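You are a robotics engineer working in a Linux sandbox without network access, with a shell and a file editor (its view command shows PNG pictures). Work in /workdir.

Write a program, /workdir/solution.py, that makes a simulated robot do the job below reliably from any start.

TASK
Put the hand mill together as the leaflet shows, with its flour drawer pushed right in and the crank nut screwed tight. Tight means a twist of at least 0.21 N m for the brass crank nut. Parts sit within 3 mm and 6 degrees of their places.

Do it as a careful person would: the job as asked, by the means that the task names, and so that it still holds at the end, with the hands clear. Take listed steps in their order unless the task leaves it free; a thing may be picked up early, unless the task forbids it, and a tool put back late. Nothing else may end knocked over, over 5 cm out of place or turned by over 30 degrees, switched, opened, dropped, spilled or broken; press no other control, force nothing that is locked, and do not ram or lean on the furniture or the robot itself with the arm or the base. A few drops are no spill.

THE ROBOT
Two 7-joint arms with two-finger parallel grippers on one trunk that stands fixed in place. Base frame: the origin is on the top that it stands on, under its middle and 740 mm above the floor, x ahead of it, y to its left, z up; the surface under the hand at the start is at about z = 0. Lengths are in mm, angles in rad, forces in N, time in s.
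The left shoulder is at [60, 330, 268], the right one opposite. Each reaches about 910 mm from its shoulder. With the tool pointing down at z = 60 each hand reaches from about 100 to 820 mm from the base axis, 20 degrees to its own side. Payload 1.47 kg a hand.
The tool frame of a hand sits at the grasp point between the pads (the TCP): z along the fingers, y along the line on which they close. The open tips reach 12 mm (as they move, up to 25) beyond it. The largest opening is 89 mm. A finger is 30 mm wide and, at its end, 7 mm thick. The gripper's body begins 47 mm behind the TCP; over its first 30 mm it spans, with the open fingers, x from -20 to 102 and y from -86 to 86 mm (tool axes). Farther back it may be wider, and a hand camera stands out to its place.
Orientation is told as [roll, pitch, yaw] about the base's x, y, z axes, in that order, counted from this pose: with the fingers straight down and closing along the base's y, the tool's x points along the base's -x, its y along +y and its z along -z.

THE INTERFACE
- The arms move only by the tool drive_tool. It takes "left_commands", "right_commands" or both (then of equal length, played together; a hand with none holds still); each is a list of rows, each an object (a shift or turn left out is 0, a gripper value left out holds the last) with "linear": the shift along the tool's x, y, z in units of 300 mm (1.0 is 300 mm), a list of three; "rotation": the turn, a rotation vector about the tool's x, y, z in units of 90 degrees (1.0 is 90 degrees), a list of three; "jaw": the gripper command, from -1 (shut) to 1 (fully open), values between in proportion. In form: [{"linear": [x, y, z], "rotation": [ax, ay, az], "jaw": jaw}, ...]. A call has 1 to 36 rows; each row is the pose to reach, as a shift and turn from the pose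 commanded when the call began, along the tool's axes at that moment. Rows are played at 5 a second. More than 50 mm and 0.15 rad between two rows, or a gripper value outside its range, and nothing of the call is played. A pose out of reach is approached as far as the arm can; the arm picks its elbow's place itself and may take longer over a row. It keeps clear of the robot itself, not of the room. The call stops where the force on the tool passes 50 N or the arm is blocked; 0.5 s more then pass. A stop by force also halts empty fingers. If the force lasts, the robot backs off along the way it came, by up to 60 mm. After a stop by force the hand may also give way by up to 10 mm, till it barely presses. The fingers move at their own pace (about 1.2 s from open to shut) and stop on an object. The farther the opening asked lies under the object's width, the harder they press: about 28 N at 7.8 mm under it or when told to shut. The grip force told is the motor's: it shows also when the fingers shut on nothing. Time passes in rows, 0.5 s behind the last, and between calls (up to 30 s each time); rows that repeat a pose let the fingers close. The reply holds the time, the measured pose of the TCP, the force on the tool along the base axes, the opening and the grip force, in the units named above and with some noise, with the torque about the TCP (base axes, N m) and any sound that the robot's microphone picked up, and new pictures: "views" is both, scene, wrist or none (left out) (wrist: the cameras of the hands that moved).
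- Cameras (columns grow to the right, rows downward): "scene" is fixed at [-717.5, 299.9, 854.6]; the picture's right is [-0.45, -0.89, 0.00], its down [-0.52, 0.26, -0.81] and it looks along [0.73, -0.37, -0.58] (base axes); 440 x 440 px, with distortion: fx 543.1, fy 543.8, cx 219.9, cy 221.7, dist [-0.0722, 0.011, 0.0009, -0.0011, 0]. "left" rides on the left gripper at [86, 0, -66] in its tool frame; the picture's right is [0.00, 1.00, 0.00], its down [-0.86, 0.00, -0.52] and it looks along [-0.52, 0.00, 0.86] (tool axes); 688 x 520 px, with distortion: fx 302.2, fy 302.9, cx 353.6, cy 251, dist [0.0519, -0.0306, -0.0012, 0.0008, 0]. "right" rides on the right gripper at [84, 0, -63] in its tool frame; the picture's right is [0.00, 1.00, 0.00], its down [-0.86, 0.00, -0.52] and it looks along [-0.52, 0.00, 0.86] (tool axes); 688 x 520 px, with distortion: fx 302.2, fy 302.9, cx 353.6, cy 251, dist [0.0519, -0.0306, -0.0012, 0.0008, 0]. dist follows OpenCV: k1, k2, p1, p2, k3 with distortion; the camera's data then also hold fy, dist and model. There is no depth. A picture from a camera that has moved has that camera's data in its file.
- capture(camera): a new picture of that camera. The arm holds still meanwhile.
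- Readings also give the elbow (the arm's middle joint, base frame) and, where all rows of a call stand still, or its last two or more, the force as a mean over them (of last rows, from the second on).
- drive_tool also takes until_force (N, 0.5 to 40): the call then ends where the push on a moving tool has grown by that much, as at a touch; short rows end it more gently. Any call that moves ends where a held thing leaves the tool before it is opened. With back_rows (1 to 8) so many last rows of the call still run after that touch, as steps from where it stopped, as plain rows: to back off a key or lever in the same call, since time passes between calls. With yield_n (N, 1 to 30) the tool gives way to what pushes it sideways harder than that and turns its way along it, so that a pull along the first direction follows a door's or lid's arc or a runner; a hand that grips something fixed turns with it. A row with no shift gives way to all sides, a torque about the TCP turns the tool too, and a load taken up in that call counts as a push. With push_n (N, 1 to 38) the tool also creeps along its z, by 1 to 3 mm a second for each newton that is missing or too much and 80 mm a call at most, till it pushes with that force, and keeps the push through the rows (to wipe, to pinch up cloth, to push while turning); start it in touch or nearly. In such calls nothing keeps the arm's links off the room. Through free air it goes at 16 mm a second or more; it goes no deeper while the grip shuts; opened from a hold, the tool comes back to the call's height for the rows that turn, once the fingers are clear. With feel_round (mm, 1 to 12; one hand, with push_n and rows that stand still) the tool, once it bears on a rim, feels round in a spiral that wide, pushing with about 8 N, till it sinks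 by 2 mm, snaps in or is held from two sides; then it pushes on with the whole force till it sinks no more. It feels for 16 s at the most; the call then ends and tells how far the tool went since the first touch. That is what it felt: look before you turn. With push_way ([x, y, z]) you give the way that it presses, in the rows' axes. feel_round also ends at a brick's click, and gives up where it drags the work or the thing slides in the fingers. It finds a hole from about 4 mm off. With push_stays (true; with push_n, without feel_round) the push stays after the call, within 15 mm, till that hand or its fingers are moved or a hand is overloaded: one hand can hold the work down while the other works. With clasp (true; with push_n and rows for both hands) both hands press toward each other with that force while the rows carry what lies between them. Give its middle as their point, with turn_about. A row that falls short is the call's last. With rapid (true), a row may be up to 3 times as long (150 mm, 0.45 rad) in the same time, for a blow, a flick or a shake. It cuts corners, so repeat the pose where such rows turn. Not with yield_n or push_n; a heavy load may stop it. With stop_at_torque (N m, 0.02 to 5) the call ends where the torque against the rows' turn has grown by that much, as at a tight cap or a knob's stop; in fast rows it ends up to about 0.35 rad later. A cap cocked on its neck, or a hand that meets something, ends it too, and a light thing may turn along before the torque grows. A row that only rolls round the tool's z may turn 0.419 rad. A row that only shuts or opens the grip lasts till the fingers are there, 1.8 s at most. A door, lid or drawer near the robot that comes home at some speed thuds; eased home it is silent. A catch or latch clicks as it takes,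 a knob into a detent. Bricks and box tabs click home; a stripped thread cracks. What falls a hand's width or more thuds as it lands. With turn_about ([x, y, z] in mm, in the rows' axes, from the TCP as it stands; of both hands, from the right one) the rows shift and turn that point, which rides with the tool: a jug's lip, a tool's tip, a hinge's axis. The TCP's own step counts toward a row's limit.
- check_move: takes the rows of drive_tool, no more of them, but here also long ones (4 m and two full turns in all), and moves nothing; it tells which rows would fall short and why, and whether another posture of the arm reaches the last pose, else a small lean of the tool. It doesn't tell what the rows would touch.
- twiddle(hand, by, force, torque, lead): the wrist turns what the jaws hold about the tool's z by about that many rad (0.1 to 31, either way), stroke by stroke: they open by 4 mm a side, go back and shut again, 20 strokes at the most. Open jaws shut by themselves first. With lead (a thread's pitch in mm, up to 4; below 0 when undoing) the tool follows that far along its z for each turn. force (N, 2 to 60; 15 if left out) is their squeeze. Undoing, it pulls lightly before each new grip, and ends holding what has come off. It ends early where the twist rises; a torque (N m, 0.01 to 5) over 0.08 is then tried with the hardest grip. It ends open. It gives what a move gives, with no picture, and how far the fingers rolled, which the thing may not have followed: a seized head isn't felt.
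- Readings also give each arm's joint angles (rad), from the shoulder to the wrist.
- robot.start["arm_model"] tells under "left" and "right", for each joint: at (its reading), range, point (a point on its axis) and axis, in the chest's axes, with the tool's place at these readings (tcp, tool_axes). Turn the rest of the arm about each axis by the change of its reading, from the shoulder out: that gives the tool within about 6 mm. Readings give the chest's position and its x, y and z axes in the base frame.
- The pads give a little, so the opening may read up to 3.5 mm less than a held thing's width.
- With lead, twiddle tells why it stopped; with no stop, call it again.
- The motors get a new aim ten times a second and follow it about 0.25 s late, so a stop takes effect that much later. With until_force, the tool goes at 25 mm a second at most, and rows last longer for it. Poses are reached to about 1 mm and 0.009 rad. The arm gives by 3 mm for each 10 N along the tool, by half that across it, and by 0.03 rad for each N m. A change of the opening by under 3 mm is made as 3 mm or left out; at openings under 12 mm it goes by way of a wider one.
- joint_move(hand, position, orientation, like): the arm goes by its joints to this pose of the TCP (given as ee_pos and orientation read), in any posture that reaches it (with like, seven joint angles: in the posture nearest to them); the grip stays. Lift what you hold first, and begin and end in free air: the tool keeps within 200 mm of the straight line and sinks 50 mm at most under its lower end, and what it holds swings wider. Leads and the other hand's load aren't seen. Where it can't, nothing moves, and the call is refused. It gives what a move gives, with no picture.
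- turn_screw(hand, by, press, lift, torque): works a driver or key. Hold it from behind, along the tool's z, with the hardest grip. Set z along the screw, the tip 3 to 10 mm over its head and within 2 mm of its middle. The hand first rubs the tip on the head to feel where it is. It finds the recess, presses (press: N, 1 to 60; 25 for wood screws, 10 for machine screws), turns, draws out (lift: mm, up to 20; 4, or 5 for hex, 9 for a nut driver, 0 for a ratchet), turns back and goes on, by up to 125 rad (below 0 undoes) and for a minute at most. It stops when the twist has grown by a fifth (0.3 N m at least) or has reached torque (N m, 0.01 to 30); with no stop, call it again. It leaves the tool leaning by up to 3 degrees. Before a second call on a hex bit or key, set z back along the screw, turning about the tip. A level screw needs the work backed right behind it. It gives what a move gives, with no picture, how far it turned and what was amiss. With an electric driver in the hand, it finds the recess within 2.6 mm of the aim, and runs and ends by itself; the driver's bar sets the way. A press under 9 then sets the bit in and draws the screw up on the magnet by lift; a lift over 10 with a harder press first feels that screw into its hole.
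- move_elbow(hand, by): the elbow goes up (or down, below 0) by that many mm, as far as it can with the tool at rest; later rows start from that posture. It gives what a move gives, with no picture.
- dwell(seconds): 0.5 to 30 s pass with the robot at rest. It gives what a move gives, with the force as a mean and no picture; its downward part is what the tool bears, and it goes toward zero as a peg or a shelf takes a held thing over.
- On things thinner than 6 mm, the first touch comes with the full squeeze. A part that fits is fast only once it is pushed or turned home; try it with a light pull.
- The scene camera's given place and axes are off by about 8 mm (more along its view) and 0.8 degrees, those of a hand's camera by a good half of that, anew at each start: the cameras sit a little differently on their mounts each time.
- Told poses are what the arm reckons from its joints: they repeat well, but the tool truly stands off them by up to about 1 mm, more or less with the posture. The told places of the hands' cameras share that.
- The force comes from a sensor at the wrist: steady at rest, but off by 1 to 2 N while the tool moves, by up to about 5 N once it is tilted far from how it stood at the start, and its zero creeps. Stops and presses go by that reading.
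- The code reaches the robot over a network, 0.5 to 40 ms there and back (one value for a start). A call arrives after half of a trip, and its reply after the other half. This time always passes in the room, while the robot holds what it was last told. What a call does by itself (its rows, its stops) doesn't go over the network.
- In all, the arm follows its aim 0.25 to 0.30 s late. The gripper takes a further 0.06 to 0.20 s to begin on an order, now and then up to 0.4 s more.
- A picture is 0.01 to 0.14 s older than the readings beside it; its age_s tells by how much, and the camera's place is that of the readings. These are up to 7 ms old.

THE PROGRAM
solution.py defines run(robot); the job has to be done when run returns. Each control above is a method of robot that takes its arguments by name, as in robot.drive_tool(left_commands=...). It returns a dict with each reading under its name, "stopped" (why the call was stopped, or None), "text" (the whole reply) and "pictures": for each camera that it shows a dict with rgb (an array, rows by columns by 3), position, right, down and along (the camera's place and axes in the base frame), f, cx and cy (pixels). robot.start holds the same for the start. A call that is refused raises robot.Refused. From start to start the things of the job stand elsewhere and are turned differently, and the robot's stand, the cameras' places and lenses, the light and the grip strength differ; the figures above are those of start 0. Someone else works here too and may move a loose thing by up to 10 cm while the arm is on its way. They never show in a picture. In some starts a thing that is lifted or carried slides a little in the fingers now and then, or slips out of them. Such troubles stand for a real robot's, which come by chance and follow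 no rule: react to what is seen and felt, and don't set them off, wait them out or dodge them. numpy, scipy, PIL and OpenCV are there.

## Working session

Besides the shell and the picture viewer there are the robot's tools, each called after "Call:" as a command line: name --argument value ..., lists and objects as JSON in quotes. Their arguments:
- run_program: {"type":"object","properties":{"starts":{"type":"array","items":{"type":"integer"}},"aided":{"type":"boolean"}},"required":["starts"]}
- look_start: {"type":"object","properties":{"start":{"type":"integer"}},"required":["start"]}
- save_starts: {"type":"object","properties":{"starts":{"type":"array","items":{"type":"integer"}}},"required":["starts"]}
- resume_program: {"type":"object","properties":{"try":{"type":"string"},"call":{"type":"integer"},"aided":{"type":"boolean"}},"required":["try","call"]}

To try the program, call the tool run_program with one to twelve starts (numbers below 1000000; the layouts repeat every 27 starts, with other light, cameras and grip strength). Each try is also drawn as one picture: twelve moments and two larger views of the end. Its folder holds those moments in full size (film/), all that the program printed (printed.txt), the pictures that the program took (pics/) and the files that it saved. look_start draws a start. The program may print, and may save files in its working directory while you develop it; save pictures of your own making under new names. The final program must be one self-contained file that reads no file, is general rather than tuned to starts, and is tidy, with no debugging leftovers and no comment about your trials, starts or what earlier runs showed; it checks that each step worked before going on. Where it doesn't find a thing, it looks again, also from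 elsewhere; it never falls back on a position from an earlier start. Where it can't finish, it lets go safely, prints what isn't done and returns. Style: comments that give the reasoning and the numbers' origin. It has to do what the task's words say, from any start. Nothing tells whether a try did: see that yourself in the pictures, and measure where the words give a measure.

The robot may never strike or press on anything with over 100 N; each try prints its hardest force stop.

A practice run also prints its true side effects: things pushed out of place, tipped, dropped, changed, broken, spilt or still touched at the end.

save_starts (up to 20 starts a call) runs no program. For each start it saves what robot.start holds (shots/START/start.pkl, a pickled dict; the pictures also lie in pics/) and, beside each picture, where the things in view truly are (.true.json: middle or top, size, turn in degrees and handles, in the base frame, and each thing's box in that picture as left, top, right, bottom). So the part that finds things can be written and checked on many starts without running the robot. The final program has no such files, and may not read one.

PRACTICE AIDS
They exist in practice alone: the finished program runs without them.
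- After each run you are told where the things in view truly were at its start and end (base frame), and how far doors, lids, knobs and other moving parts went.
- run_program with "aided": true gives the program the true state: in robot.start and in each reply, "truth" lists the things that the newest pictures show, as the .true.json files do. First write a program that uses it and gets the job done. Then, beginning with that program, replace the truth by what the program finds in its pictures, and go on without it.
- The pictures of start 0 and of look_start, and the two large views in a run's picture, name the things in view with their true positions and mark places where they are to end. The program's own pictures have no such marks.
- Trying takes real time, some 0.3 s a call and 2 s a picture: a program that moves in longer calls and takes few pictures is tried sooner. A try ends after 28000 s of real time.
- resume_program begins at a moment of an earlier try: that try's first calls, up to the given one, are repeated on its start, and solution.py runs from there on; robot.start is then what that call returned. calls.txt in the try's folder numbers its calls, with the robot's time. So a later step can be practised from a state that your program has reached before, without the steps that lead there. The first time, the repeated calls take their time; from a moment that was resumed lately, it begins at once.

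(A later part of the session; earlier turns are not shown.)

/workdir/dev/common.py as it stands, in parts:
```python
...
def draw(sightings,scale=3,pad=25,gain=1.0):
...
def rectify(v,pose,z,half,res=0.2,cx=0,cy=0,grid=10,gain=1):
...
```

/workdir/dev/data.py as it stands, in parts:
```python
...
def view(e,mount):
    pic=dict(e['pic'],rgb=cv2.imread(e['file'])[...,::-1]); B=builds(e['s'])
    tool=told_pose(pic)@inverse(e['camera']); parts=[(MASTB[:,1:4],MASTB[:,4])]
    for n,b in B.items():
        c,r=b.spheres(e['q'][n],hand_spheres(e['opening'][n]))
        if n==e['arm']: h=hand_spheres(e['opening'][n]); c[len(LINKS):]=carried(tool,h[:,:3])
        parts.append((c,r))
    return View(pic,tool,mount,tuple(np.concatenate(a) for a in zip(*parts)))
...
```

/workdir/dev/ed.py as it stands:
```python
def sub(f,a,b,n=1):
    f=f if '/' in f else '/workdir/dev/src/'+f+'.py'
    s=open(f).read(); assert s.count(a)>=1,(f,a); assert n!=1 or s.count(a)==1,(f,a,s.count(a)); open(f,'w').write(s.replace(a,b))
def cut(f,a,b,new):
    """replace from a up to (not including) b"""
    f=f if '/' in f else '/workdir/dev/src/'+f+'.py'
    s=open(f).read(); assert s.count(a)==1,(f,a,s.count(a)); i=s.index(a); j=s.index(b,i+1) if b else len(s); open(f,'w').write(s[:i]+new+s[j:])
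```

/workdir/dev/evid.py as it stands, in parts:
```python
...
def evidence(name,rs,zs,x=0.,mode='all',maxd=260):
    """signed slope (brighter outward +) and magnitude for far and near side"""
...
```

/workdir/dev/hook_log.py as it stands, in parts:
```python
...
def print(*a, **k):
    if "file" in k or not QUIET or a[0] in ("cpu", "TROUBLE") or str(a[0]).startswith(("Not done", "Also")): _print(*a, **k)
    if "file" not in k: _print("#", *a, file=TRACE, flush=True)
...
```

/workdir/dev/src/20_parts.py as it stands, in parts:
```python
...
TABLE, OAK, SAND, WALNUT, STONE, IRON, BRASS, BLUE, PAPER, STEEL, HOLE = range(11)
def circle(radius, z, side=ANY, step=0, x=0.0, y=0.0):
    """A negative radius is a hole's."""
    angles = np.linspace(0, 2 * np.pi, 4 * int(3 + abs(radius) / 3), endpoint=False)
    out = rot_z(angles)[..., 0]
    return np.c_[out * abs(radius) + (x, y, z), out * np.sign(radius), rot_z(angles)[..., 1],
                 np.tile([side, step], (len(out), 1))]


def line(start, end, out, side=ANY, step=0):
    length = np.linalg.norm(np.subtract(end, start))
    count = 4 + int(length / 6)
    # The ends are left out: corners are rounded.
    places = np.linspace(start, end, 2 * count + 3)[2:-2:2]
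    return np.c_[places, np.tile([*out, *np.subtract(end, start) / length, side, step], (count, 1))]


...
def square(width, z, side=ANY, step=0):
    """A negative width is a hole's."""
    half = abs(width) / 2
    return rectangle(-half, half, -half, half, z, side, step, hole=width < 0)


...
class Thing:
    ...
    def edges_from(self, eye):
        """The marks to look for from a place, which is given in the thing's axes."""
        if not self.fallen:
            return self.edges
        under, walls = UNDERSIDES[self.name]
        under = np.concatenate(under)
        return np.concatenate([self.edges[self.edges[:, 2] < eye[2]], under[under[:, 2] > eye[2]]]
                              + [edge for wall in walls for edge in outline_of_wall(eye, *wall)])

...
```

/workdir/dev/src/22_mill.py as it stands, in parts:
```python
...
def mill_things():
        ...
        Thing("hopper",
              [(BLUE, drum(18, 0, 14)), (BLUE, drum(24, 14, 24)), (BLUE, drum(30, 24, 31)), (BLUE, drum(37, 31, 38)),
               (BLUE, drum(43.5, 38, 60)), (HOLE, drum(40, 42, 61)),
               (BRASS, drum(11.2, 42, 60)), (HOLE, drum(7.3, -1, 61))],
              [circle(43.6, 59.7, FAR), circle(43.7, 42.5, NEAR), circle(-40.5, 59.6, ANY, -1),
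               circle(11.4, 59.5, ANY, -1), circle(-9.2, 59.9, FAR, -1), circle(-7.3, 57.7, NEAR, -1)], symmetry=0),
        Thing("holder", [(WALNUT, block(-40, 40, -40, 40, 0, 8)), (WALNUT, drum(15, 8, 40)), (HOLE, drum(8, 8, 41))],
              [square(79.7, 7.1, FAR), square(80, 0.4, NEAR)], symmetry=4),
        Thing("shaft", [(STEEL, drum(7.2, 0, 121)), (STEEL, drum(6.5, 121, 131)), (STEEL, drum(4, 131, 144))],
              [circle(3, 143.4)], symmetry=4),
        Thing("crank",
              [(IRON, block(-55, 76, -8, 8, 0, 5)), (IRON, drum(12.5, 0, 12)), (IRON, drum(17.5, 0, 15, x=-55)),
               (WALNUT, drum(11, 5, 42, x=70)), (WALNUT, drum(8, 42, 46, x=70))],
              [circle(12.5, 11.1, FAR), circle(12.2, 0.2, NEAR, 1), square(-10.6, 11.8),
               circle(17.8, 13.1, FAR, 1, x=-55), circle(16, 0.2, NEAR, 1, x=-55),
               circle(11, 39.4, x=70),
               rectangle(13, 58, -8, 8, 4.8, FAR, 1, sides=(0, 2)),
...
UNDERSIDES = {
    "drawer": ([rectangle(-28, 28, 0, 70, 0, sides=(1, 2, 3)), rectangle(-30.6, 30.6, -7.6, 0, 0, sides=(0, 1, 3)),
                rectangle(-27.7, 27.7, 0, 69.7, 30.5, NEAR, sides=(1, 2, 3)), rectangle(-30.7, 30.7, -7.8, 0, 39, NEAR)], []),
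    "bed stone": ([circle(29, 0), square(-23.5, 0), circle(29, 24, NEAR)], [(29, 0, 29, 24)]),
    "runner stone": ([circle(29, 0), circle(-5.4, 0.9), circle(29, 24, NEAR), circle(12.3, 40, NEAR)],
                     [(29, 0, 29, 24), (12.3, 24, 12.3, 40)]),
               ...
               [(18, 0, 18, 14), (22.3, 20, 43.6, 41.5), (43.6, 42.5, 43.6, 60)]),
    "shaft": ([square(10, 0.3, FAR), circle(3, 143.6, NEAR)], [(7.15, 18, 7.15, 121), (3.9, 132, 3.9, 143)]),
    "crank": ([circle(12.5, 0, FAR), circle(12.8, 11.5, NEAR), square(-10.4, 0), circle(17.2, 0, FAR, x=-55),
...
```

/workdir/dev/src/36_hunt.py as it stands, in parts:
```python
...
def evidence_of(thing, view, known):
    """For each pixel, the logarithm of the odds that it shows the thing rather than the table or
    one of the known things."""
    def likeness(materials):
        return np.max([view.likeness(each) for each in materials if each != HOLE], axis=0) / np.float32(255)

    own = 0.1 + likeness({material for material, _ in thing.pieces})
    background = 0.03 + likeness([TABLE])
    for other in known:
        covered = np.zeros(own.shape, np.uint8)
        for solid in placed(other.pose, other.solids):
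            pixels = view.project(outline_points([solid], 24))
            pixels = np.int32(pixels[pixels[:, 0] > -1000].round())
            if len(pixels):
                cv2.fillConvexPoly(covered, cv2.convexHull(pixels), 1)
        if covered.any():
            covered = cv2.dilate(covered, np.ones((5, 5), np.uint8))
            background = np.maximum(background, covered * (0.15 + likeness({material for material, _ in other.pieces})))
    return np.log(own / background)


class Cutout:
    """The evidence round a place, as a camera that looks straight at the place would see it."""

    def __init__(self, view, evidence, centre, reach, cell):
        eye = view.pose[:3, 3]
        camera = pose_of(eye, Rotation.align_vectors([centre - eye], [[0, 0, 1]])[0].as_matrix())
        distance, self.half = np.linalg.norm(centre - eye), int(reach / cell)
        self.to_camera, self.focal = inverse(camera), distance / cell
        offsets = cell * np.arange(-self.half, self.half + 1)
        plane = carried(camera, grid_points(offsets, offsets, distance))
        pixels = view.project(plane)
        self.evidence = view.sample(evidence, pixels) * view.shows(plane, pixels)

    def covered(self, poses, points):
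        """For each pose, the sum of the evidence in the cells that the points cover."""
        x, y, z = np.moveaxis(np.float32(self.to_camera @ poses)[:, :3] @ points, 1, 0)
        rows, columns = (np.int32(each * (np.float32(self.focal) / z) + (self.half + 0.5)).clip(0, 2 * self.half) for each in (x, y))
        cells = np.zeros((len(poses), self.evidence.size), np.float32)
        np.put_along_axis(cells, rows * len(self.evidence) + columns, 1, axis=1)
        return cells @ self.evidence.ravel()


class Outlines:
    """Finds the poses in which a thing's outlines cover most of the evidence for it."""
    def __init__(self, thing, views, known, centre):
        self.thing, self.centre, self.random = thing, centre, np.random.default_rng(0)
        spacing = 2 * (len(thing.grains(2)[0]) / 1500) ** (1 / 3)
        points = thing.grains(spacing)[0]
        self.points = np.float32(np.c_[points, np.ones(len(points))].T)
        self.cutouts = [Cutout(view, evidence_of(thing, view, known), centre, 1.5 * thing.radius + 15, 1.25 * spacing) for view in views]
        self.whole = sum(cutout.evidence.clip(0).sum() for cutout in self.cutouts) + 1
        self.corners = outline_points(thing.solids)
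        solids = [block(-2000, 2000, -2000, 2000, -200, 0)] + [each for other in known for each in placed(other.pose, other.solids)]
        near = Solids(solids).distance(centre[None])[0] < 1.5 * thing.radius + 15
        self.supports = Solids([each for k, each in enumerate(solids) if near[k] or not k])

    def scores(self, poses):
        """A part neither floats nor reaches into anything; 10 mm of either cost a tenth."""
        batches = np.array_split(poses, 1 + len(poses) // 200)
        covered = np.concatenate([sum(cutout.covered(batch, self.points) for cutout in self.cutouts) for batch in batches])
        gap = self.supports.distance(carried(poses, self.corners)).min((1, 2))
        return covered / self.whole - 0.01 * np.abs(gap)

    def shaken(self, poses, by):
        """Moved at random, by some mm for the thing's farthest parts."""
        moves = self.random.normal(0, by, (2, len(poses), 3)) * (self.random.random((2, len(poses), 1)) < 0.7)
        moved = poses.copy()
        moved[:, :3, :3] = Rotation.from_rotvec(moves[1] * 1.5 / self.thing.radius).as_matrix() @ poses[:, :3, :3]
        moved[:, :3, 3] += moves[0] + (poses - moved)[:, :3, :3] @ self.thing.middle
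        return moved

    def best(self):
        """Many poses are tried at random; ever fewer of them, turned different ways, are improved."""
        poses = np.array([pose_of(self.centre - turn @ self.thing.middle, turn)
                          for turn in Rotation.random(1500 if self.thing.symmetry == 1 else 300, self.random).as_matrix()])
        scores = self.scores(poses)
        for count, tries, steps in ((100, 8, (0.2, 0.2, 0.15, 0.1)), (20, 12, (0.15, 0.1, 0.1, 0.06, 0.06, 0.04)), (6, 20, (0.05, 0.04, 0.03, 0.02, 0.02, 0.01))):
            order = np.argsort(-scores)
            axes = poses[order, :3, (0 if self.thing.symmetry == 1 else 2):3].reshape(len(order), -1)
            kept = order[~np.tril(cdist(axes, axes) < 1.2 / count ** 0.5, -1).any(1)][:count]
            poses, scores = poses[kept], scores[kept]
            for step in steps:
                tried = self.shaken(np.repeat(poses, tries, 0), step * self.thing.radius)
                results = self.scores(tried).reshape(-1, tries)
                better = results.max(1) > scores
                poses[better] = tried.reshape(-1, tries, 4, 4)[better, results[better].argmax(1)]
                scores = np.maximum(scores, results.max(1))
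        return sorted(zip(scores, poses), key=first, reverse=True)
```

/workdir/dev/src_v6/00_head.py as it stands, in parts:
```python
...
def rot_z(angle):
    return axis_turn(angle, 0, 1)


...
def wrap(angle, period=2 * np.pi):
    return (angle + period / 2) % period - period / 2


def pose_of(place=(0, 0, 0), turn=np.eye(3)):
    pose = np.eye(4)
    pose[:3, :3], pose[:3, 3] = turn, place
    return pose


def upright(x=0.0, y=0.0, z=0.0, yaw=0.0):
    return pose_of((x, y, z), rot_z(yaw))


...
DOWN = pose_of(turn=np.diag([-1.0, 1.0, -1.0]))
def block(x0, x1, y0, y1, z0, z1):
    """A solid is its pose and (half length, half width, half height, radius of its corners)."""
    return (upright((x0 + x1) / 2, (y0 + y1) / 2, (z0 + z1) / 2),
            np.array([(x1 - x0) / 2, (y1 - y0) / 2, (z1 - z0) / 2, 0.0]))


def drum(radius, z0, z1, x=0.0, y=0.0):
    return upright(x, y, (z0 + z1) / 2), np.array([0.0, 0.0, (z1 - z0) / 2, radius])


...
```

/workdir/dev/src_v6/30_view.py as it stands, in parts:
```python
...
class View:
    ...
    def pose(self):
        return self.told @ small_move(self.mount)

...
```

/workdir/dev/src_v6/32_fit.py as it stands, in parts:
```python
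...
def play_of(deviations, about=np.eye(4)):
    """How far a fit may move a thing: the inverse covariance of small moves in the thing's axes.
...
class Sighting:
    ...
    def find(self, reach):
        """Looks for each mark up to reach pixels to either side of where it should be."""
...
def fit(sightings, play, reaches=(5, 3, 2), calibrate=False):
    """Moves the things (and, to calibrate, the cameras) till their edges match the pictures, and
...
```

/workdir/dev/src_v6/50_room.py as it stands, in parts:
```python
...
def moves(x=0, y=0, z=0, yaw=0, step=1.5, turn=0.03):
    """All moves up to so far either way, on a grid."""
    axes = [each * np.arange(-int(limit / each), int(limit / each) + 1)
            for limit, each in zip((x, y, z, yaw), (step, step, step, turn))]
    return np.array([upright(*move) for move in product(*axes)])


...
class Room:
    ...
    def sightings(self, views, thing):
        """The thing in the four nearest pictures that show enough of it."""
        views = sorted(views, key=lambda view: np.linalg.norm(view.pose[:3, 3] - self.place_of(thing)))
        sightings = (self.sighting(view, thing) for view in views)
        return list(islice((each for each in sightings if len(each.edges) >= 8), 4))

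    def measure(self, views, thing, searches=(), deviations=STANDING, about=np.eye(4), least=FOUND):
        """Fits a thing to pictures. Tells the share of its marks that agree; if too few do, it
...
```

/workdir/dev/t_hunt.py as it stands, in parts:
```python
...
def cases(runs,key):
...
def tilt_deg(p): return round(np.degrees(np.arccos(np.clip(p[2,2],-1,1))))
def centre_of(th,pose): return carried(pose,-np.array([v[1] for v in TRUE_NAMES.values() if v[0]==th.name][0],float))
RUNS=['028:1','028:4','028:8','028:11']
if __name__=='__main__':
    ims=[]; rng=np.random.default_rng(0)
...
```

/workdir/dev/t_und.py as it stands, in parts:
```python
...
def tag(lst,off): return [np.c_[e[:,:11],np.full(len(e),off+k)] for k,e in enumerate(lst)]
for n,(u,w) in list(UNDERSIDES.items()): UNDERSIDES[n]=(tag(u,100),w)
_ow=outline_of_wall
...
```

View /workdir/dev/v.png

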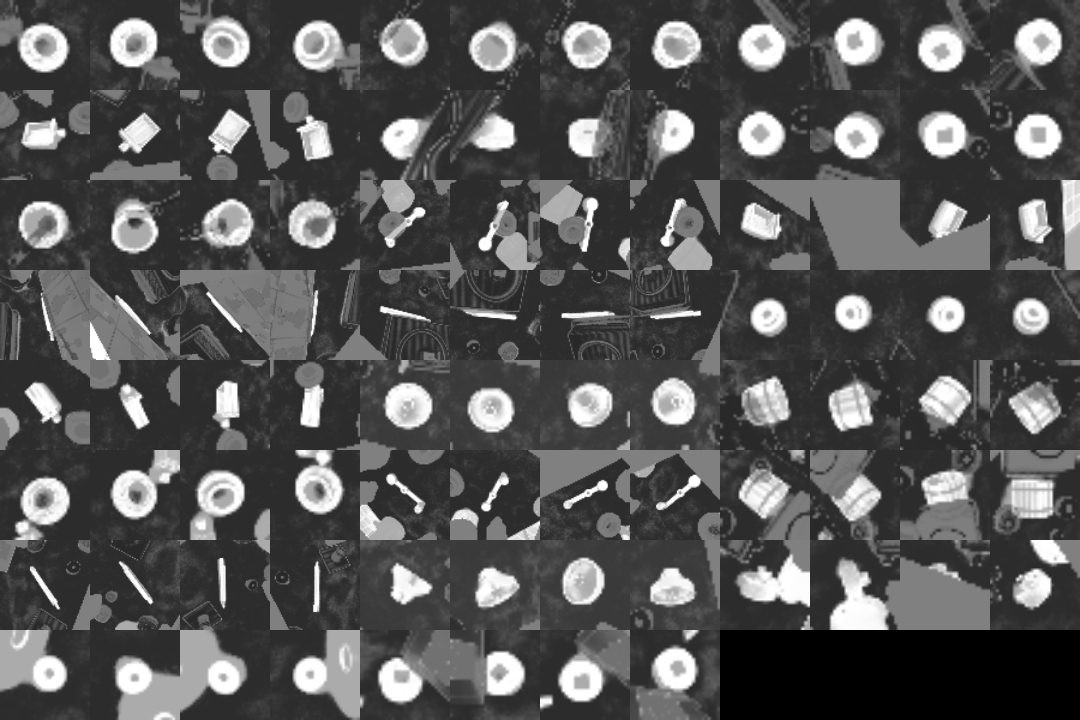

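```bash
cd /workdir/dev; cat > /tmp/e.py <<'EOF'
from ed import *
sub('36_hunt','''        self.whole = sum(cutout.evidence.clip(0).sum() for cutout in self.cutouts) + 1
''','')
sub('36_hunt','covered / self.whole -','covered / (700 * len(self.cutouts)) -')
EOF
PYTHONPATH=. python3 /tmp/e.py
cat > t_hunt2.py <<'EOF'
from t_hunt import *
def room_of(T):
    R=Room.__new__(Room); R.things=T; R.arms=[]; return R
ims=[]; rng=np.random.default_rng(0)
for r,n,es,t,T in list(cases(RUNS,'close'))+list(cases(['024:3','024:6'],'dropped')):
    th=T[n]; vs=[view(e,e['mount']) for e in es]; known=[x for x in T.values() if x.pose is not None]; R=room_of(T)
    t0=time.time(); O=Outlines(th,vs,known,np.array(t['centre'])+rng.normal(0,4,3)); B=O.best(); th.fallen=True; out=[]
    for s,th.pose in B:
        if s<B[0][0]-0.15: continue
        dev=[3,3,3]+[4/th.radius]*3; about=pose_of(th.middle)
        fit(R.sightings(vs,th),{th:play_of(dev,about)},(6,4))
        sh=R.measure(vs,th,[moves(yaw=0.8)]*(th.symmetry==4),dev,about,least=0)
        S=R.sightings(vs,th); 
        out.append((round(float(O.scores(th.pose[None])[0]),2),round(float(sh),2),sum(len(s.edges) for s in S),tilt_deg(th.pose),th.pose))
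    b=max(out,key=lambda o:o[0]*2+o[1]); th.pose=b[-1]; S=R.sightings(vs,th); [s.find(2) for s in S]
    print(r,n,t['tilt'],round(time.time()-t0,1),'s',[o[:4] for o in out],b[3],(centre_of(th,b[-1])-t['centre']).round(1))
    if t['tilt']>3: ims.append(np.hstack([cv2.resize(draw([s],scale=150,pad=8),(150,150)) for s in (S+S)[:3]]))
ims+=[ims[0]*0]*(-len(ims)%3)
cv2.imwrite('v.png',np.vstack([np.hstack(ims[i:i+3]) for i in range(0,len(ims),3)]))
EOF
python3 t_hunt2.py
```

```text
028:1 cover 0 1.3 s [(0.94, 0.83, 401, 0), (0.9, 0.59, 531, 180)] 0 [-0.6  0.8 -0.7]
028:1 casing 0 1.5 s [(0.65, 0.93, 347, 0), (0.66, 0.95, 334, 180), (0.61, 0.19, 281, 86), (0.6, 0.24, 280, 89), (0.58, 0.19, 274, 89), (0.6, 0.26, 234, 95)] 180 [-0.1  1.   0.3]
028:1 bed stone 0 1.7 s [(0.7, 0.66, 369, 179), (0.7, 0.84, 362, 0), (0.62, 0.37, 363, 148), (0.63, 0.31, 370, 35), (0.59, 0.26, 374, 39)] 0 [0.4 0.3 0.3]
028:1 drawer 0 1.5 s [(0.97, 0.72, 309, 1), (0.91, 0.58, 323, 171), (0.9, 0.37, 267, 16), (0.82, 0.35, 324, 153)] 1 [-0.7 -0.1 -0.7]
028:1 runner stone 134 1.7 s [(0.55, 0.78, 332, 134), (0.53, 0.39, 559, 46), (0.52, 0.19, 579, 37), (0.5, 0.22, 569, 39), (0.5, 0.35, 304, 174), (0.5, 0.33, 312, 153)] 134 [-0.2  0.9  0.2]
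028:4 bed stone 180 1.4 s [(0.69, 0.91, 359, 0), (0.69, 0.83, 368, 179)] 0 [0.1 0.1 0. ]
028:4 casing 5 1.3 s [(0.61, 0.98, 366, 5), (0.61, 0.99, 335, 175), (0.46, 0.24, 234, 97), (0.5, 0.21, 253, 93), (0.49, 0.22, 234, 90), (0.49, 0.24, 212, 93)] 175 [0.9 0.4 0.6]
028:4 crank 167 1.5 s [(0.85, 0.61, 401, 165), (0.78, 0.47, 402, 150), (0.74, 0.39, 390, 154), (0.72, 0.48, 383, 15)] 165 [ 3.3 -0.9 -0.5]
028:4 drawer 0 1.3 s [(0.68, 0.65, 226, 0), (0.64, 0.54, 272, 175), (0.59, 0.31, 217, 9), (0.59, 0.38, 247, 167), (0.57, 0.29, 161, 27)] 0 [0.5 0.8 1.8]
028:4 shaft 90 1.3 s [(0.44, 0.58, 227, 88), (0.45, 0.69, 243, 90)] 90 [ 0.5 -0.1  0.5]
028:8 shaft 90 1.5 s [(0.63, 0.69, 212, 91), (0.59, 0.62, 215, 90)] 91 [-0.2  1.   0.2]
028:8 nut 180 1.6 s [(0.59, 0.86, 305, 178), (0.57, 0.37, 302, 160), (0.55, 0.7, 222, 0), (0.48, 0.33, 239, 98)] 178 [-0.8  0.2 -0.7]
028:8 drawer 90 1.3 s [(0.85, 0.85, 294, 90), (0.78, 0.62, 321, 89), (0.73, 0.41, 272, 90), (0.73, 0.42, 330, 89), (0.73, 0.23, 350, 88)] 90 [-1.1 -0.4 -0.3]
028:8 hopper 0 1.6 s [(0.94, 0.97, 699, 0), (0.82, 0.32, 492, 134), (0.82, 0.3, 500, 138), (0.81, 0.25, 503, 131), (0.78, 0.32, 513, 132), (0.77, 0.23, 515, 136)] 0 [-0.9 -0.1  0.3]
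028:8 casing 90 1.3 s [(0.67, 0.65, 249, 89), (0.66, 0.75, 272, 90), (0.56, 0.22, 277, 72), (0.55, 0.32, 265, 108), (0.54, 0.17, 286, 68)] 90 [-1.3  0.8 -0.7]
028:8 cover 0 1.0 s [(0.91, 0.8, 409, 1), (0.86, 0.52, 545, 179), (0.77, 0.28, 555, 161)] 1 [-1.6 -0.2 -0.7]
028:8 crank 0 1.2 s [(0.76, 0.9, 387, 0)] 0 [-0.7 -0.1  0.2]
028:11 casing 90 1.6 s [(0.62, 0.63, 246, 91), (0.62, 0.65, 275, 89), (0.54, 0.28, 265, 107), (0.56, 0.22, 274, 66), (0.57, 0.24, 276, 71), (0.56, 0.28, 268, 105)] 89 [-0.7 -0.6 -1. ]
028:11 shaft 90 1.4 s [(0.71, 0.57, 235, 89), (0.67, 0.49, 236, 88)] 89 [ 0.9  2.8 -0.8]
028:11 hopper 59 1.7 s [(0.7, 0.89, 530, 60), (0.58, 0.25, 491, 153), (0.58, 0.22, 491, 165), (0.56, 0.17, 676, 55), (0.54, 0.17, 675, 53), (0.54, 0.15, 673, 44)] 60 [-0.5  0.3  0.7]
028:11 runner stone 90 1.7 s [(0.32, 0.68, 400, 89), (0.29, 0.47, 298, 95), (0.26, 0.25, 499, 76), (0.27, 0.19, 469, 57), (0.27, 0.3, 291, 73), (0.28, 0.2, 461, 42)] 89 [-0.5  0.1 -1.3]
028:11 nut 0 1.2 s [(0.66, 0.98, 221, 0), (0.64, 0.35, 300, 142), (0.65, 0.37, 304, 144), (0.64, 0.34, 300, 141), (0.65, 0.38, 297, 144)] 0 [-0.3  0.5 -0.5]
028:11 bed stone 0 1.3 s [(0.63, 0.7, 368, 180), (0.63, 0.91, 361, 0), (0.56, 0.3, 374, 144)] 0 [-0.4 -0.3 -0.6]
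024:3 hopper 0 1.8 s [(0.85, 0.92, 675, 1), (0.85, 0.92, 673, 0), (0.78, 0.31, 501, 167), (0.8, 0.31, 517, 158), (0.78, 0.38, 519, 140), (0.76, 0.37, 518, 133)] 1 [-1.1  0.5  0.4]
024:3 nut 180 1.4 s [(0.58, 0.92, 201, 4), (0.6, 0.52, 312, 149), (0.63, 0.5, 308, 162), (0.58, 0.96, 204, 7), (0.62, 0.47, 309, 146), (0.58, 0.95, 206, 6)] 7 [-0.7  0.6 -3.5]
024:3 shaft 90 1.5 s [(0.68, 0.56, 237, 88), (0.69, 0.54, 238, 89)] 88 [ 1.1  2.4 -3.4]
024:3 casing 14 1.5 s [(0.38, 0.25, 325, 71), (0.38, 0.35, 314, 115), (0.37, 0.32, 279, 112), (0.34, 0.31, 296, 68), (0.34, 0.36, 266, 108), (0.3, 0.32, 307, 113)] 115 [ 8.1  2.6 13.9]
024:3 bed stone 0 1.6 s [(0.67, 0.81, 337, 179), (0.67, 0.99, 330, 1), (0.68, 0.99, 330, 1), (0.68, 0.99, 329, 0)] 1 [ 0.4  0.1 -0.4]
024:3 crank 45 1.7 s [(0.34, 0.79, 365, 44), (0.33, 0.51, 363, 51), (0.18, 0.43, 468, 128), (0.18, 0.32, 386, 29), (0.09, 0.42, 401, 161), (0.15, 0.39, 389, 147)] 44 [ 0.8 -0.2  0.2]
024:3 runner stone 0 1.8 s [(0.58, 0.36, 600, 26), (0.59, 0.98, 584, 0), (0.54, 0.5, 348, 143), (0.55, 0.46, 349, 136), (0.49, 0.47, 338, 132), (0.53, 0.47, 363, 130)] 0 [0.1 0.2 0.7]
024:6 hopper 0 1.7 s [(0.9, 0.91, 683, 0), (0.87, 0.74, 681, 8), (0.82, 0.28, 517, 143), (0.82, 0.32, 517, 141), (0.66, 0.34, 517, 130), (0.81, 0.27, 516, 143)] 0 [-0.5  0.2 -0.4]
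024:6 shaft 90 1.5 s [(0.62, 0.56, 245, 90), (0.61, 0.57, 234, 93)] 90 [-0.3  0.5 -0.6]
024:6 bed stone 0 1.5 s [(0.69, 0.79, 364, 180), (0.7, 1.0, 346, 0), (0.67, 0.35, 382, 36), (0.65, 0.45, 386, 140), (0.6, 0.29, 381, 52)] 0 [ 0.5  1.1 -1.2]
024:6 nut 0 1.5 s [(0.57, 0.9, 206, 2), (0.59, 0.41, 314, 142), (0.57, 0.94, 207, 2), (0.57, 0.91, 207, 3), (0.56, 0.43, 314, 149)] 2 [-0.3  0.2 -0.8]
024:6 runner stone 0 1.7 s [(0.61, 0.99, 580, 0), (0.58, 0.33, 600, 30), (0.57, 0.48, 349, 137), (0.55, 0.53, 356, 133), (0.52, 0.46, 335, 144), (0.54, 0.47, 348, 133)] 0 [-0.1  0.2 -0.2]
024:6 crank 90 1.7 s [(0.6, 0.81, 298, 88), (0.48, 0.51, 373, 61)] 88 [-0.2  1.  -0.5]
024:6 casing 0 1.5 s [(0.47, 0.31, 290, 83), (0.52, 0.27, 255, 85), (0.5, 0.24, 295, 81), (0.52, 0.24, 217, 86), (0.48, 0.26, 242, 100), (0.43, 0.26, 257, 79)] 85 [-1.5  7.2 11.3]
024:6 drawer 0 1.6 s [(1.06, 0.97, 274, 1), (1.05, 0.97, 274, 1), (1.04, 0.83, 284, 173), (1.06, 0.97, 274, 1), (0.95, 0.57, 322, 156), (0.96, 0.44, 336, 157)] 1 [-0.2 -0.6 -1. ]
```

View /workdir/dev/v.png

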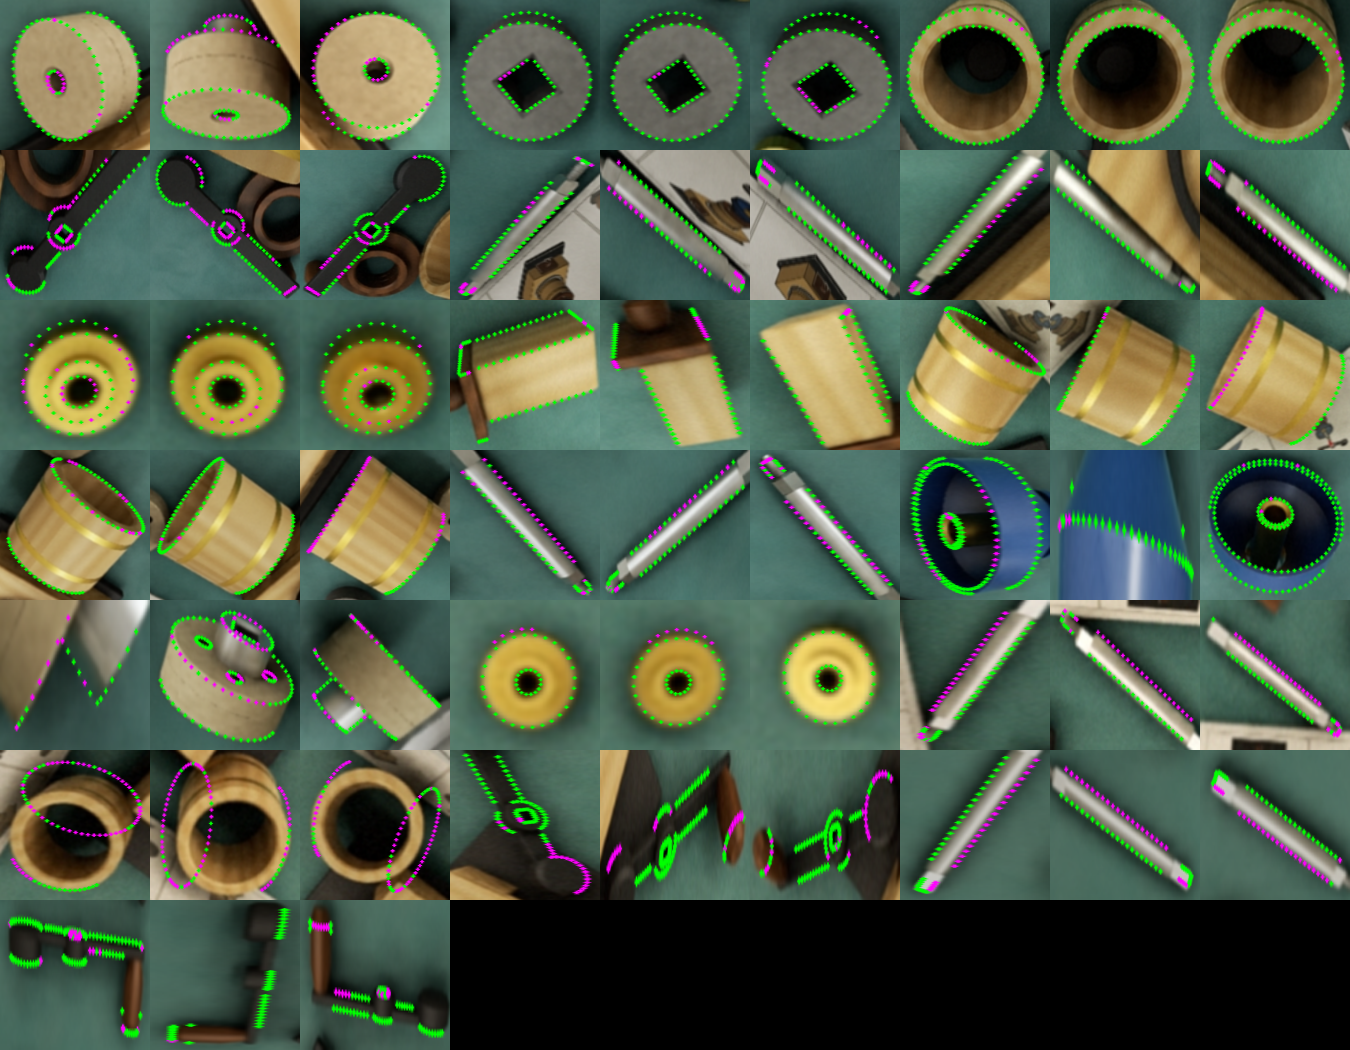

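```bash
cd /workdir/dev; cat > t_sh.py <<'EOF'
from t_hunt import *
rows=[]
for r,n,es,t,T in list(cases(RUNS,'close')):
    vs=[view(e,e['mount']) for e in es]
    if n=='shaft':
        th=T[n]; known=[x for x in T.values() if x.pose is not None]
        p=Outlines(th,vs,known,np.array(t['centre'],float)).best()[0][1]
        yaw=np.arctan2(p[1,2],p[0,2]); print(r,np.degrees(yaw),t['yaw'])
        for v in vs:
            im=rectify(v,upright(*t['centre'][:2],0,yaw),7,85,res=0.25,grid=1000); c=im.shape[0]//2
            rows.append(im[c-45:c+45])
A=np.vstack(rows); st=[]
for r,n,es,t,T in list(cases(RUNS,'close')):
    if n=='bed stone':
        st.append(np.hstack([rectify(view(e,e['mount']),upright(*t['centre'][:2],0,np.radians(t['yaw'])),24,20,res=0.25,grid=1000,gain=1.5) for e in es])); print(r,t['tilt'])
B=np.vstack(st); B=np.vstack([B,np.zeros((len(A)-len(B),B.shape[1],3),np.uint8)])
cv2.imwrite('v.png',np.hstack([A,B]))
EOF
python3 t_sh.py
```

```text
028:4 134.4886790896637 -136.0
028:8 -157.84491394186398 112.0
028:11 -97.07570376745933 174.0
028:1 0
028:4 180
028:11 0
```

View /workdir/dev/v.png

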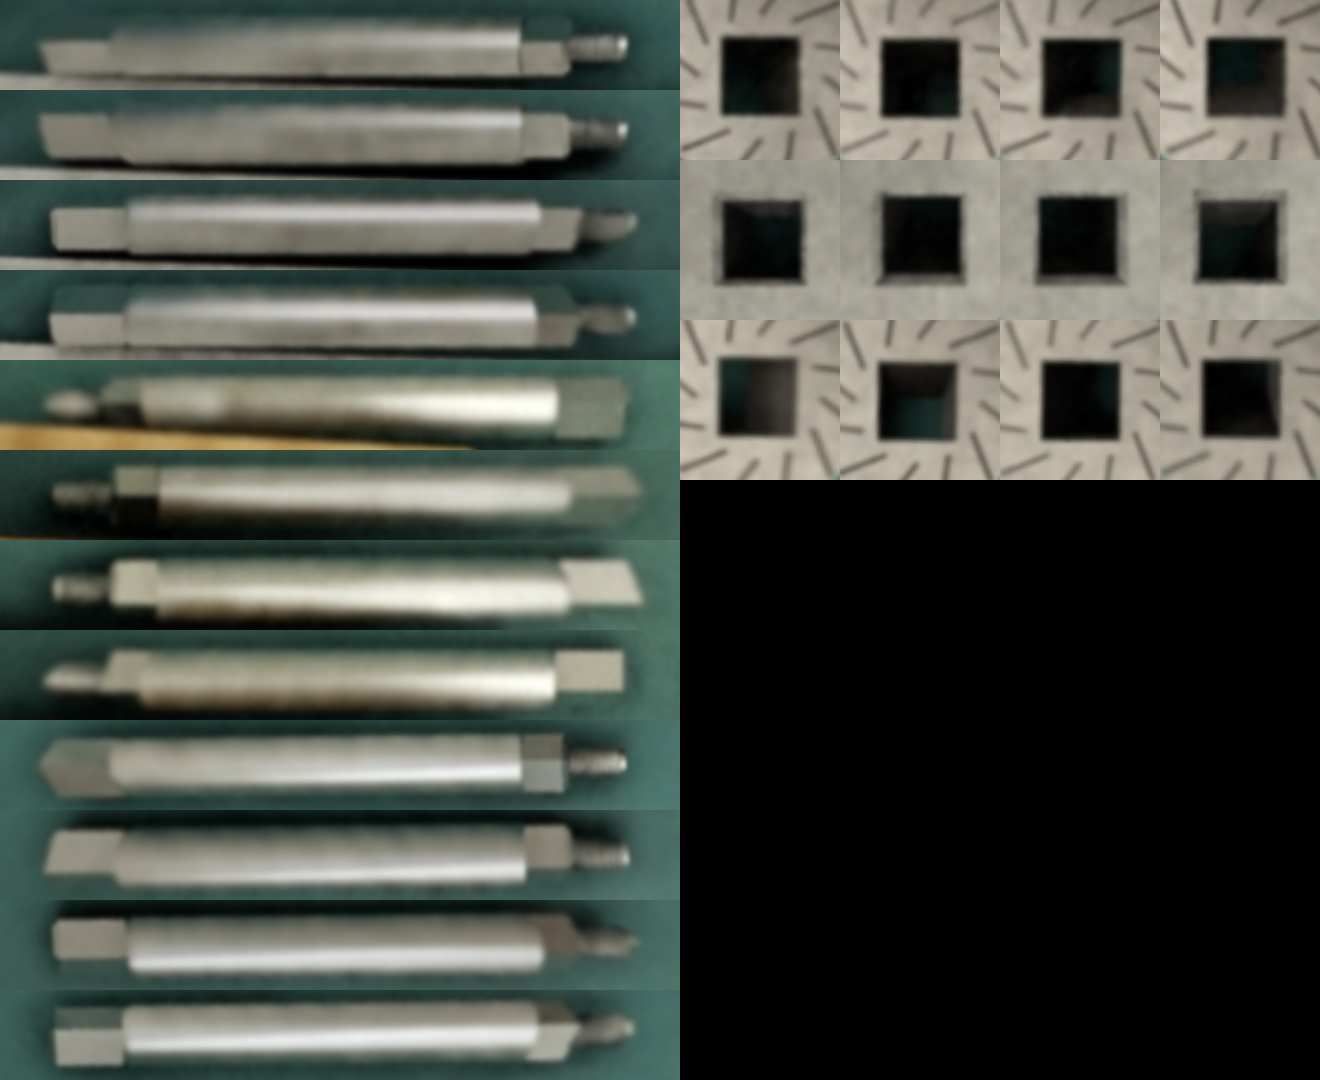

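```bash
cd /workdir/dev; cat > /tmp/e.py <<'EOF'
from ed import *
sub('36_hunt','own = 0.1 + like','own = 0.04 + like')
sub('36_hunt','background = 0.03 + like','background = 0.04 + like')
sub('36_hunt','covered * (0.15 + like','covered * (0.08 + like')
sub('36_hunt','''        return covered / (700 * len(self.cutouts)) - 0.01 * np.abs(gap)
''','''        return covered / (700 * len(self.cutouts)) - 0.01 * np.abs(gap) + 0.06 * is_flat(poses)
''')
sub('36_hunt','''        moved = poses.copy()
''','''        moves[1, is_flat(poses), :2] = 0
        moved = poses.copy()
''')
sub('36_hunt','''class Cutout:''','''def is_flat(poses):
    return np.abs(poses[:, 2, 2]) > 1 - 1e-9


class Cutout:''')
cut('36_hunt','        poses = np.array([pose_of(self.centre','        scores = self.scores(poses)','''        turns = list(Rotation.random(1500 if self.thing.symmetry == 1 else 300, self.random).as_matrix())
        turns += [turn @ flip for turn in rot_z(np.arange(0, 6.2, 0.2)) for flip in (np.eye(3), DOWN[:3, :3])]
        poses = np.array([pose_of(self.centre - turn @ self.thing.middle, turn) for turn in turns])
''')
sub('36_hunt','''.reshape(len(order), -1)
''','''.reshape(len(order), -1)
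            axes = np.c_[axes, is_flat(poses[order])]
''')
sub('36_hunt','(20, 12, (0.15','(24, 12, (0.15')
sub('36_hunt','(6, 20, (0.05','(8, 20, (0.05')
sub('22_mill','[(STEEL, drum(7.2, 0, 121)), (STEEL, drum(6.5, 121, 131)), (STEEL, drum(4, 131, 144))],','''[(STEEL, block(-5, 5, -5, 5, 0, 18)), (STEEL, drum(7.2, 18, 121)),
                        (STEEL, block(-5, 5, -5, 5, 121, 131)), (STEEL, drum(3.5, 131, 144))],''')
sub('22_mill','''[(7.15, 18, 7.15, 121), (3.9, 132, 3.9, 143)]),''','''[(7.15, 18, 7.15, 121), (3.5, 132, 3.5, 143)],
              circle(7.2, 18), circle(7.2, 121), square(10, 131),
              *[line((x, y, z0), (x, y, z1), (x / 7, y / 7, 0)) for x, y in product((-5, 5), repeat=2) for z0, z1 in ((0, 18), (121, 131))]),''')
sub('22_mill','square(-23.5, 0), circle','square(-23.5, 0), square(-20, 2), circle')
sub('20_parts','under, walls = UNDERSIDES[self.name]','under, walls, *sides = UNDERSIDES[self.name]')
sub('20_parts','under[under[:, 2] > eye[2]]]','under[under[:, 2] > eye[2]], *sides]')
sub('/workdir/dev/t_und.py','for n,(u,w) in list(UNDERSIDES.items()): UNDERSIDES[n]=(tag(u,100),w)','for n,(u,w,*sd) in list(UNDERSIDES.items()): UNDERSIDES[n]=(tag(u,100),w,*tag(sd,150))')
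EOF
PYTHONPATH=. python3 /tmp/e.py
cat > t_hunt2.py <<'EOF'
from t_hunt import *
def room_of(T):
    R=Room.__new__(Room); R.things=T; R.arms=[]; return R
if __name__=='__main__':
  ims=[]; rng=np.random.default_rng(0); only=sys.argv[1].split(',') if len(sys.argv)>1 else None
  for r,n,es,t,T in list(cases(RUNS,'close'))+list(cases(['024:3','024:6'],'dropped')):
    if only and n not in only: continue
    th=T[n]; vs=[view(e,e['mount']) for e in es]; known=[x for x in T.values() if x.pose is not None]; R=room_of(T)
    t0=time.time(); O=Outlines(th,vs,known,np.array(t['centre'])+rng.normal(0,4,3)); B=O.best(); th.fallen=True; out=[]
    for s,th.pose in B:
        if s<B[0][0]-0.2: continue
        dev=[3,3,3]+[4/th.radius]*3; about=pose_of(th.middle)
        if n=='shaft': dev[5]=0.2
        fit(R.sightings(vs,th),{th:play_of(dev,about)},(6,4))
        sh=R.measure(vs,th,[moves(yaw=0.8)]*(th.symmetry==4),dev,about,least=0)
        S=R.sightings(vs,th); N=sum(len(s.edges) for s in S)
        out.append((round(float(O.scores(th.pose[None])[0]),2),round(float(sh),2),int(N*(2*sh-1)),tilt_deg(th.pose),th.pose))
    out.sort(key=lambda o:-(o[0]*500+o[2])); b=out[0]; th.pose=b[-1]; S=R.sightings(vs,th); [s.find(2) for s in S]
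    print(r,n,t['tilt'],round(time.time()-t0,1),'s',[o[:4] for o in out[:4]],(centre_of(th,b[-1])-t['centre']).round(1), round(np.degrees(wrap(np.arctan2(b[-1][1,2],b[-1][0,2])-np.radians(t['yaw'])))) if n=='shaft' else '')
    if t['tilt']>3 or only: ims.append(np.hstack([cv2.resize(draw([s],scale=150*(1+bool(only)),pad=8),(150*(1+bool(only)),)*2) for s in (S+S)[:3+bool(only)]]))
  k=1 if only else 3
  ims+=[ims[0]*0]*(-len(ims)%k)
  cv2.imwrite('v.png',np.vstack([np.hstack(ims[i:i+k]) for i in range(0,len(ims),k)]))
EOF
python3 t_hunt2.py; python3 t_hunt2.py shaft >/dev/null
```

```text
028:1 cover 0 1.2 s [(0.75, 0.82, 259, 0), (0.75, 0.82, 256, 0), (0.7, 0.6, 108, 180), (0.7, 0.59, 96, 180)] [-0.6  0.8 -0.6] 
028:1 casing 0 1.5 s [(0.5, 0.94, 296, 180), (0.5, 0.94, 294, 180), (0.49, 0.93, 295, 0), (0.49, 0.92, 288, 0)] [-0.1  1.   0.4] 
028:1 bed stone 0 1.8 s [(0.58, 0.84, 244, 0), (0.57, 0.84, 246, 0), (0.57, 0.6, 91, 179), (0.57, 0.59, 90, 179)] [0.4 0.3 0.3] 
028:1 drawer 0 1.6 s [(0.75, 0.71, 131, 1), (0.74, 0.71, 131, 1), (0.74, 0.7, 124, 1), (0.68, 0.59, 54, 173)] [-0.7 -0.  -0.5] 
028:1 runner stone 134 2.1 s [(0.47, 0.79, 192, 134), (0.41, 0.37, -79, 176), (0.44, 0.29, -133, 139), (0.43, 0.2, -339, 16)] [-0.2  1.   0.3] 
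028:4 bed stone 180 2.0 s [(0.57, 0.87, 357, 179), (0.56, 0.88, 361, 179), (0.57, 0.87, 355, 179), (0.57, 0.91, 292, 0)] [0.3 0.1 0.1] 
028:4 casing 5 1.5 s [(0.44, 0.98, 352, 5), (0.44, 0.98, 350, 5), (0.44, 0.98, 319, 175), (0.43, 0.97, 315, 175)] [0.9 0.5 0.5] 
028:4 crank 167 1.6 s [(0.75, 0.68, 141, 167), (0.69, 0.47, -24, 155), (0.64, 0.36, -115, 174), (0.52, 0.33, -135, 3)] [ 1.1 -0.2 -0.8] 
028:4 drawer 0 1.5 s [(0.49, 0.65, 65, 0), (0.49, 0.63, 60, 0), (0.47, 0.51, 4, 176), (0.48, 0.47, -15, 173)] [0.6 0.7 1.9] 
028:4 shaft 90 1.4 s [(0.39, 0.44, -61, 91), (0.36, 0.43, -66, 88)] [1.  1.5 0.4] -89
028:8 shaft 90 1.5 s [(0.48, 0.7, 196, 90), (0.47, 0.55, 47, 90)] [-2.9 -0.1  0.4] -90
028:8 nut 180 1.5 s [(0.48, 0.86, 216, 179), (0.48, 0.84, 208, 179), (0.43, 0.71, 95, 0), (0.43, 0.7, 87, 0)] [-0.9  0.2 -0.7] 
028:8 drawer 90 1.2 s [(0.7, 0.85, 205, 90), (0.55, 0.55, 30, 89), (0.64, 0.48, -16, 88), (0.53, 0.53, 21, 90)] [-1.1 -0.4 -0.3] 
028:8 hopper 0 1.6 s [(0.76, 0.97, 653, 0), (0.77, 0.96, 645, 0), (0.77, 0.96, 641, 0), (0.67, 0.32, -179, 138)] [-0.9 -0.   0.3] 
028:8 casing 90 1.4 s [(0.53, 0.75, 137, 90), (0.52, 0.65, 76, 89), (0.4, 0.29, -114, 98), (0.39, 0.29, -114, 88)] [-1.3  0.8 -0.7] 
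028:8 cover 0 1.0 s [(0.74, 0.8, 246, 1), (0.73, 0.8, 244, 0), (0.67, 0.51, 7, 179), (0.67, 0.5, 0, 179)] [-1.6 -0.2 -0.6] 
028:8 crank 0 1.3 s [(0.6, 0.9, 309, 0), (0.6, 0.9, 309, 0), (0.56, 0.76, 205, 5), (0.55, 0.76, 199, 8)] [-0.7 -0.1  0.2] 
028:11 casing 90 1.7 s [(0.47, 0.65, 80, 89), (0.47, 0.61, 56, 91), (0.37, 0.27, -126, 102), (0.39, 0.25, -138, 74)] [-0.7 -0.6 -0.9] 
028:11 shaft 90 1.6 s [(0.58, 0.62, 126, 90), (0.57, 0.45, -48, 90)] [-0.1  0.1  0.4] 90
028:11 hopper 59 1.8 s [(0.57, 0.89, 406, 60), (0.43, 0.22, -270, 160), (0.39, 0.19, -286, 76), (0.41, 0.19, -298, 179)] [-0.5  0.3  0.7] 
028:11 runner stone 90 1.8 s [(0.24, 0.68, 144, 89), (0.23, 0.42, -44, 94), (0.19, 0.37, -75, 125), (0.19, 0.3, -105, 98)] [-0.5  0.1 -1.2] 
028:11 nut 0 1.5 s [(0.55, 0.98, 213, 1), (0.55, 0.98, 212, 1), (0.55, 0.98, 212, 0), (0.55, 0.98, 211, 0)] [-0.3  0.5 -0.4] 
028:11 bed stone 0 1.6 s [(0.53, 0.9, 288, 0), (0.52, 0.89, 283, 0), (0.52, 0.65, 148, 180), (0.52, 0.63, 127, 179)] [-0.4 -0.3 -0.6] 
024:3 hopper 0 1.9 s [(0.72, 0.93, 582, 1), (0.71, 0.93, 576, 1), (0.71, 0.92, 571, 0), (0.66, 0.32, -182, 166)] [-1.   0.4  0.4] 
024:3 nut 180 1.5 s [(0.53, 0.92, 246, 178), (0.53, 0.88, 219, 177), (0.49, 0.96, 187, 7), (0.49, 0.94, 181, 3)] [0.5 0.4 0.3] 
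024:3 shaft 90 1.4 s [(0.62, 0.61, 107, 90), (0.6, 0.49, -10, 91)] [-0.3  0.9  0.1] 89
024:3 casing 14 1.5 s [(0.3, 0.95, 320, 14), (0.29, 0.94, 310, 13), (0.29, 0.94, 289, 166), (0.28, 0.82, 201, 170)] [0.1 0.4 0.4] 
024:3 bed stone 0 1.9 s [(0.56, 0.99, 321, 0), (0.56, 0.99, 320, 1), (0.56, 0.74, 215, 179), (0.56, 0.73, 208, 179)] [ 0.4  0.1 -0.4] 
024:3 crank 45 2.0 s [(0.22, 0.82, 230, 44), (0.21, 0.66, 113, 52), (0.2, 0.43, -48, 58), (0.13, 0.46, -27, 68)] [ 0.9  0.1 -0.1] 
024:3 runner stone 0 2.0 s [(0.5, 0.98, 562, 0), (0.5, 0.98, 560, 0), (0.34, 0.85, 209, 179), (0.44, 0.5, -1, 144)] [0.1 0.2 0.7] 
024:6 hopper 0 1.8 s [(0.73, 0.91, 569, 0), (0.73, 0.91, 562, 0), (0.67, 0.56, 84, 24), (0.64, 0.33, -174, 140)] [-0.4  0.2 -0.4] 
024:6 shaft 90 1.6 s [(0.52, 0.6, 87, 91), (0.5, 0.53, 26, 90)] [-0.6  1.  -0.7] -90
024:6 bed stone 0 1.8 s [(0.59, 1.0, 344, 0), (0.59, 1.0, 343, 0), (0.58, 1.0, 343, 0), (0.59, 0.99, 336, 1)] [ 0.5  1.  -1.2] 
024:6 nut 0 1.5 s [(0.47, 0.96, 188, 1), (0.47, 0.93, 177, 2), (0.47, 0.92, 171, 2), (0.47, 0.91, 169, 4)] [-0.1  0.2 -0.7] 
024:6 runner stone 0 1.8 s [(0.52, 0.99, 567, 0), (0.52, 0.99, 565, 0), (0.52, 0.99, 565, 0), (0.35, 0.8, 179, 179)] [-0.1  0.2 -0.2] 
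024:6 crank 90 1.6 s [(0.46, 0.81, 245, 91), (0.47, 0.8, 179, 88)] [-0.4  1.   0.2] 
024:6 casing 0 1.5 s [(0.44, 0.96, 310, 1), (0.44, 0.96, 309, 1), (0.45, 0.93, 283, 179), (0.45, 0.93, 283, 180)] [ 0.5  0.1 -0.9] 
024:6 drawer 0 1.6 s [(0.85, 0.98, 264, 1), (0.85, 0.98, 263, 1), (0.85, 0.97, 260, 1), (0.83, 0.82, 183, 173)] [-0.2 -0.7 -1. ] 
```

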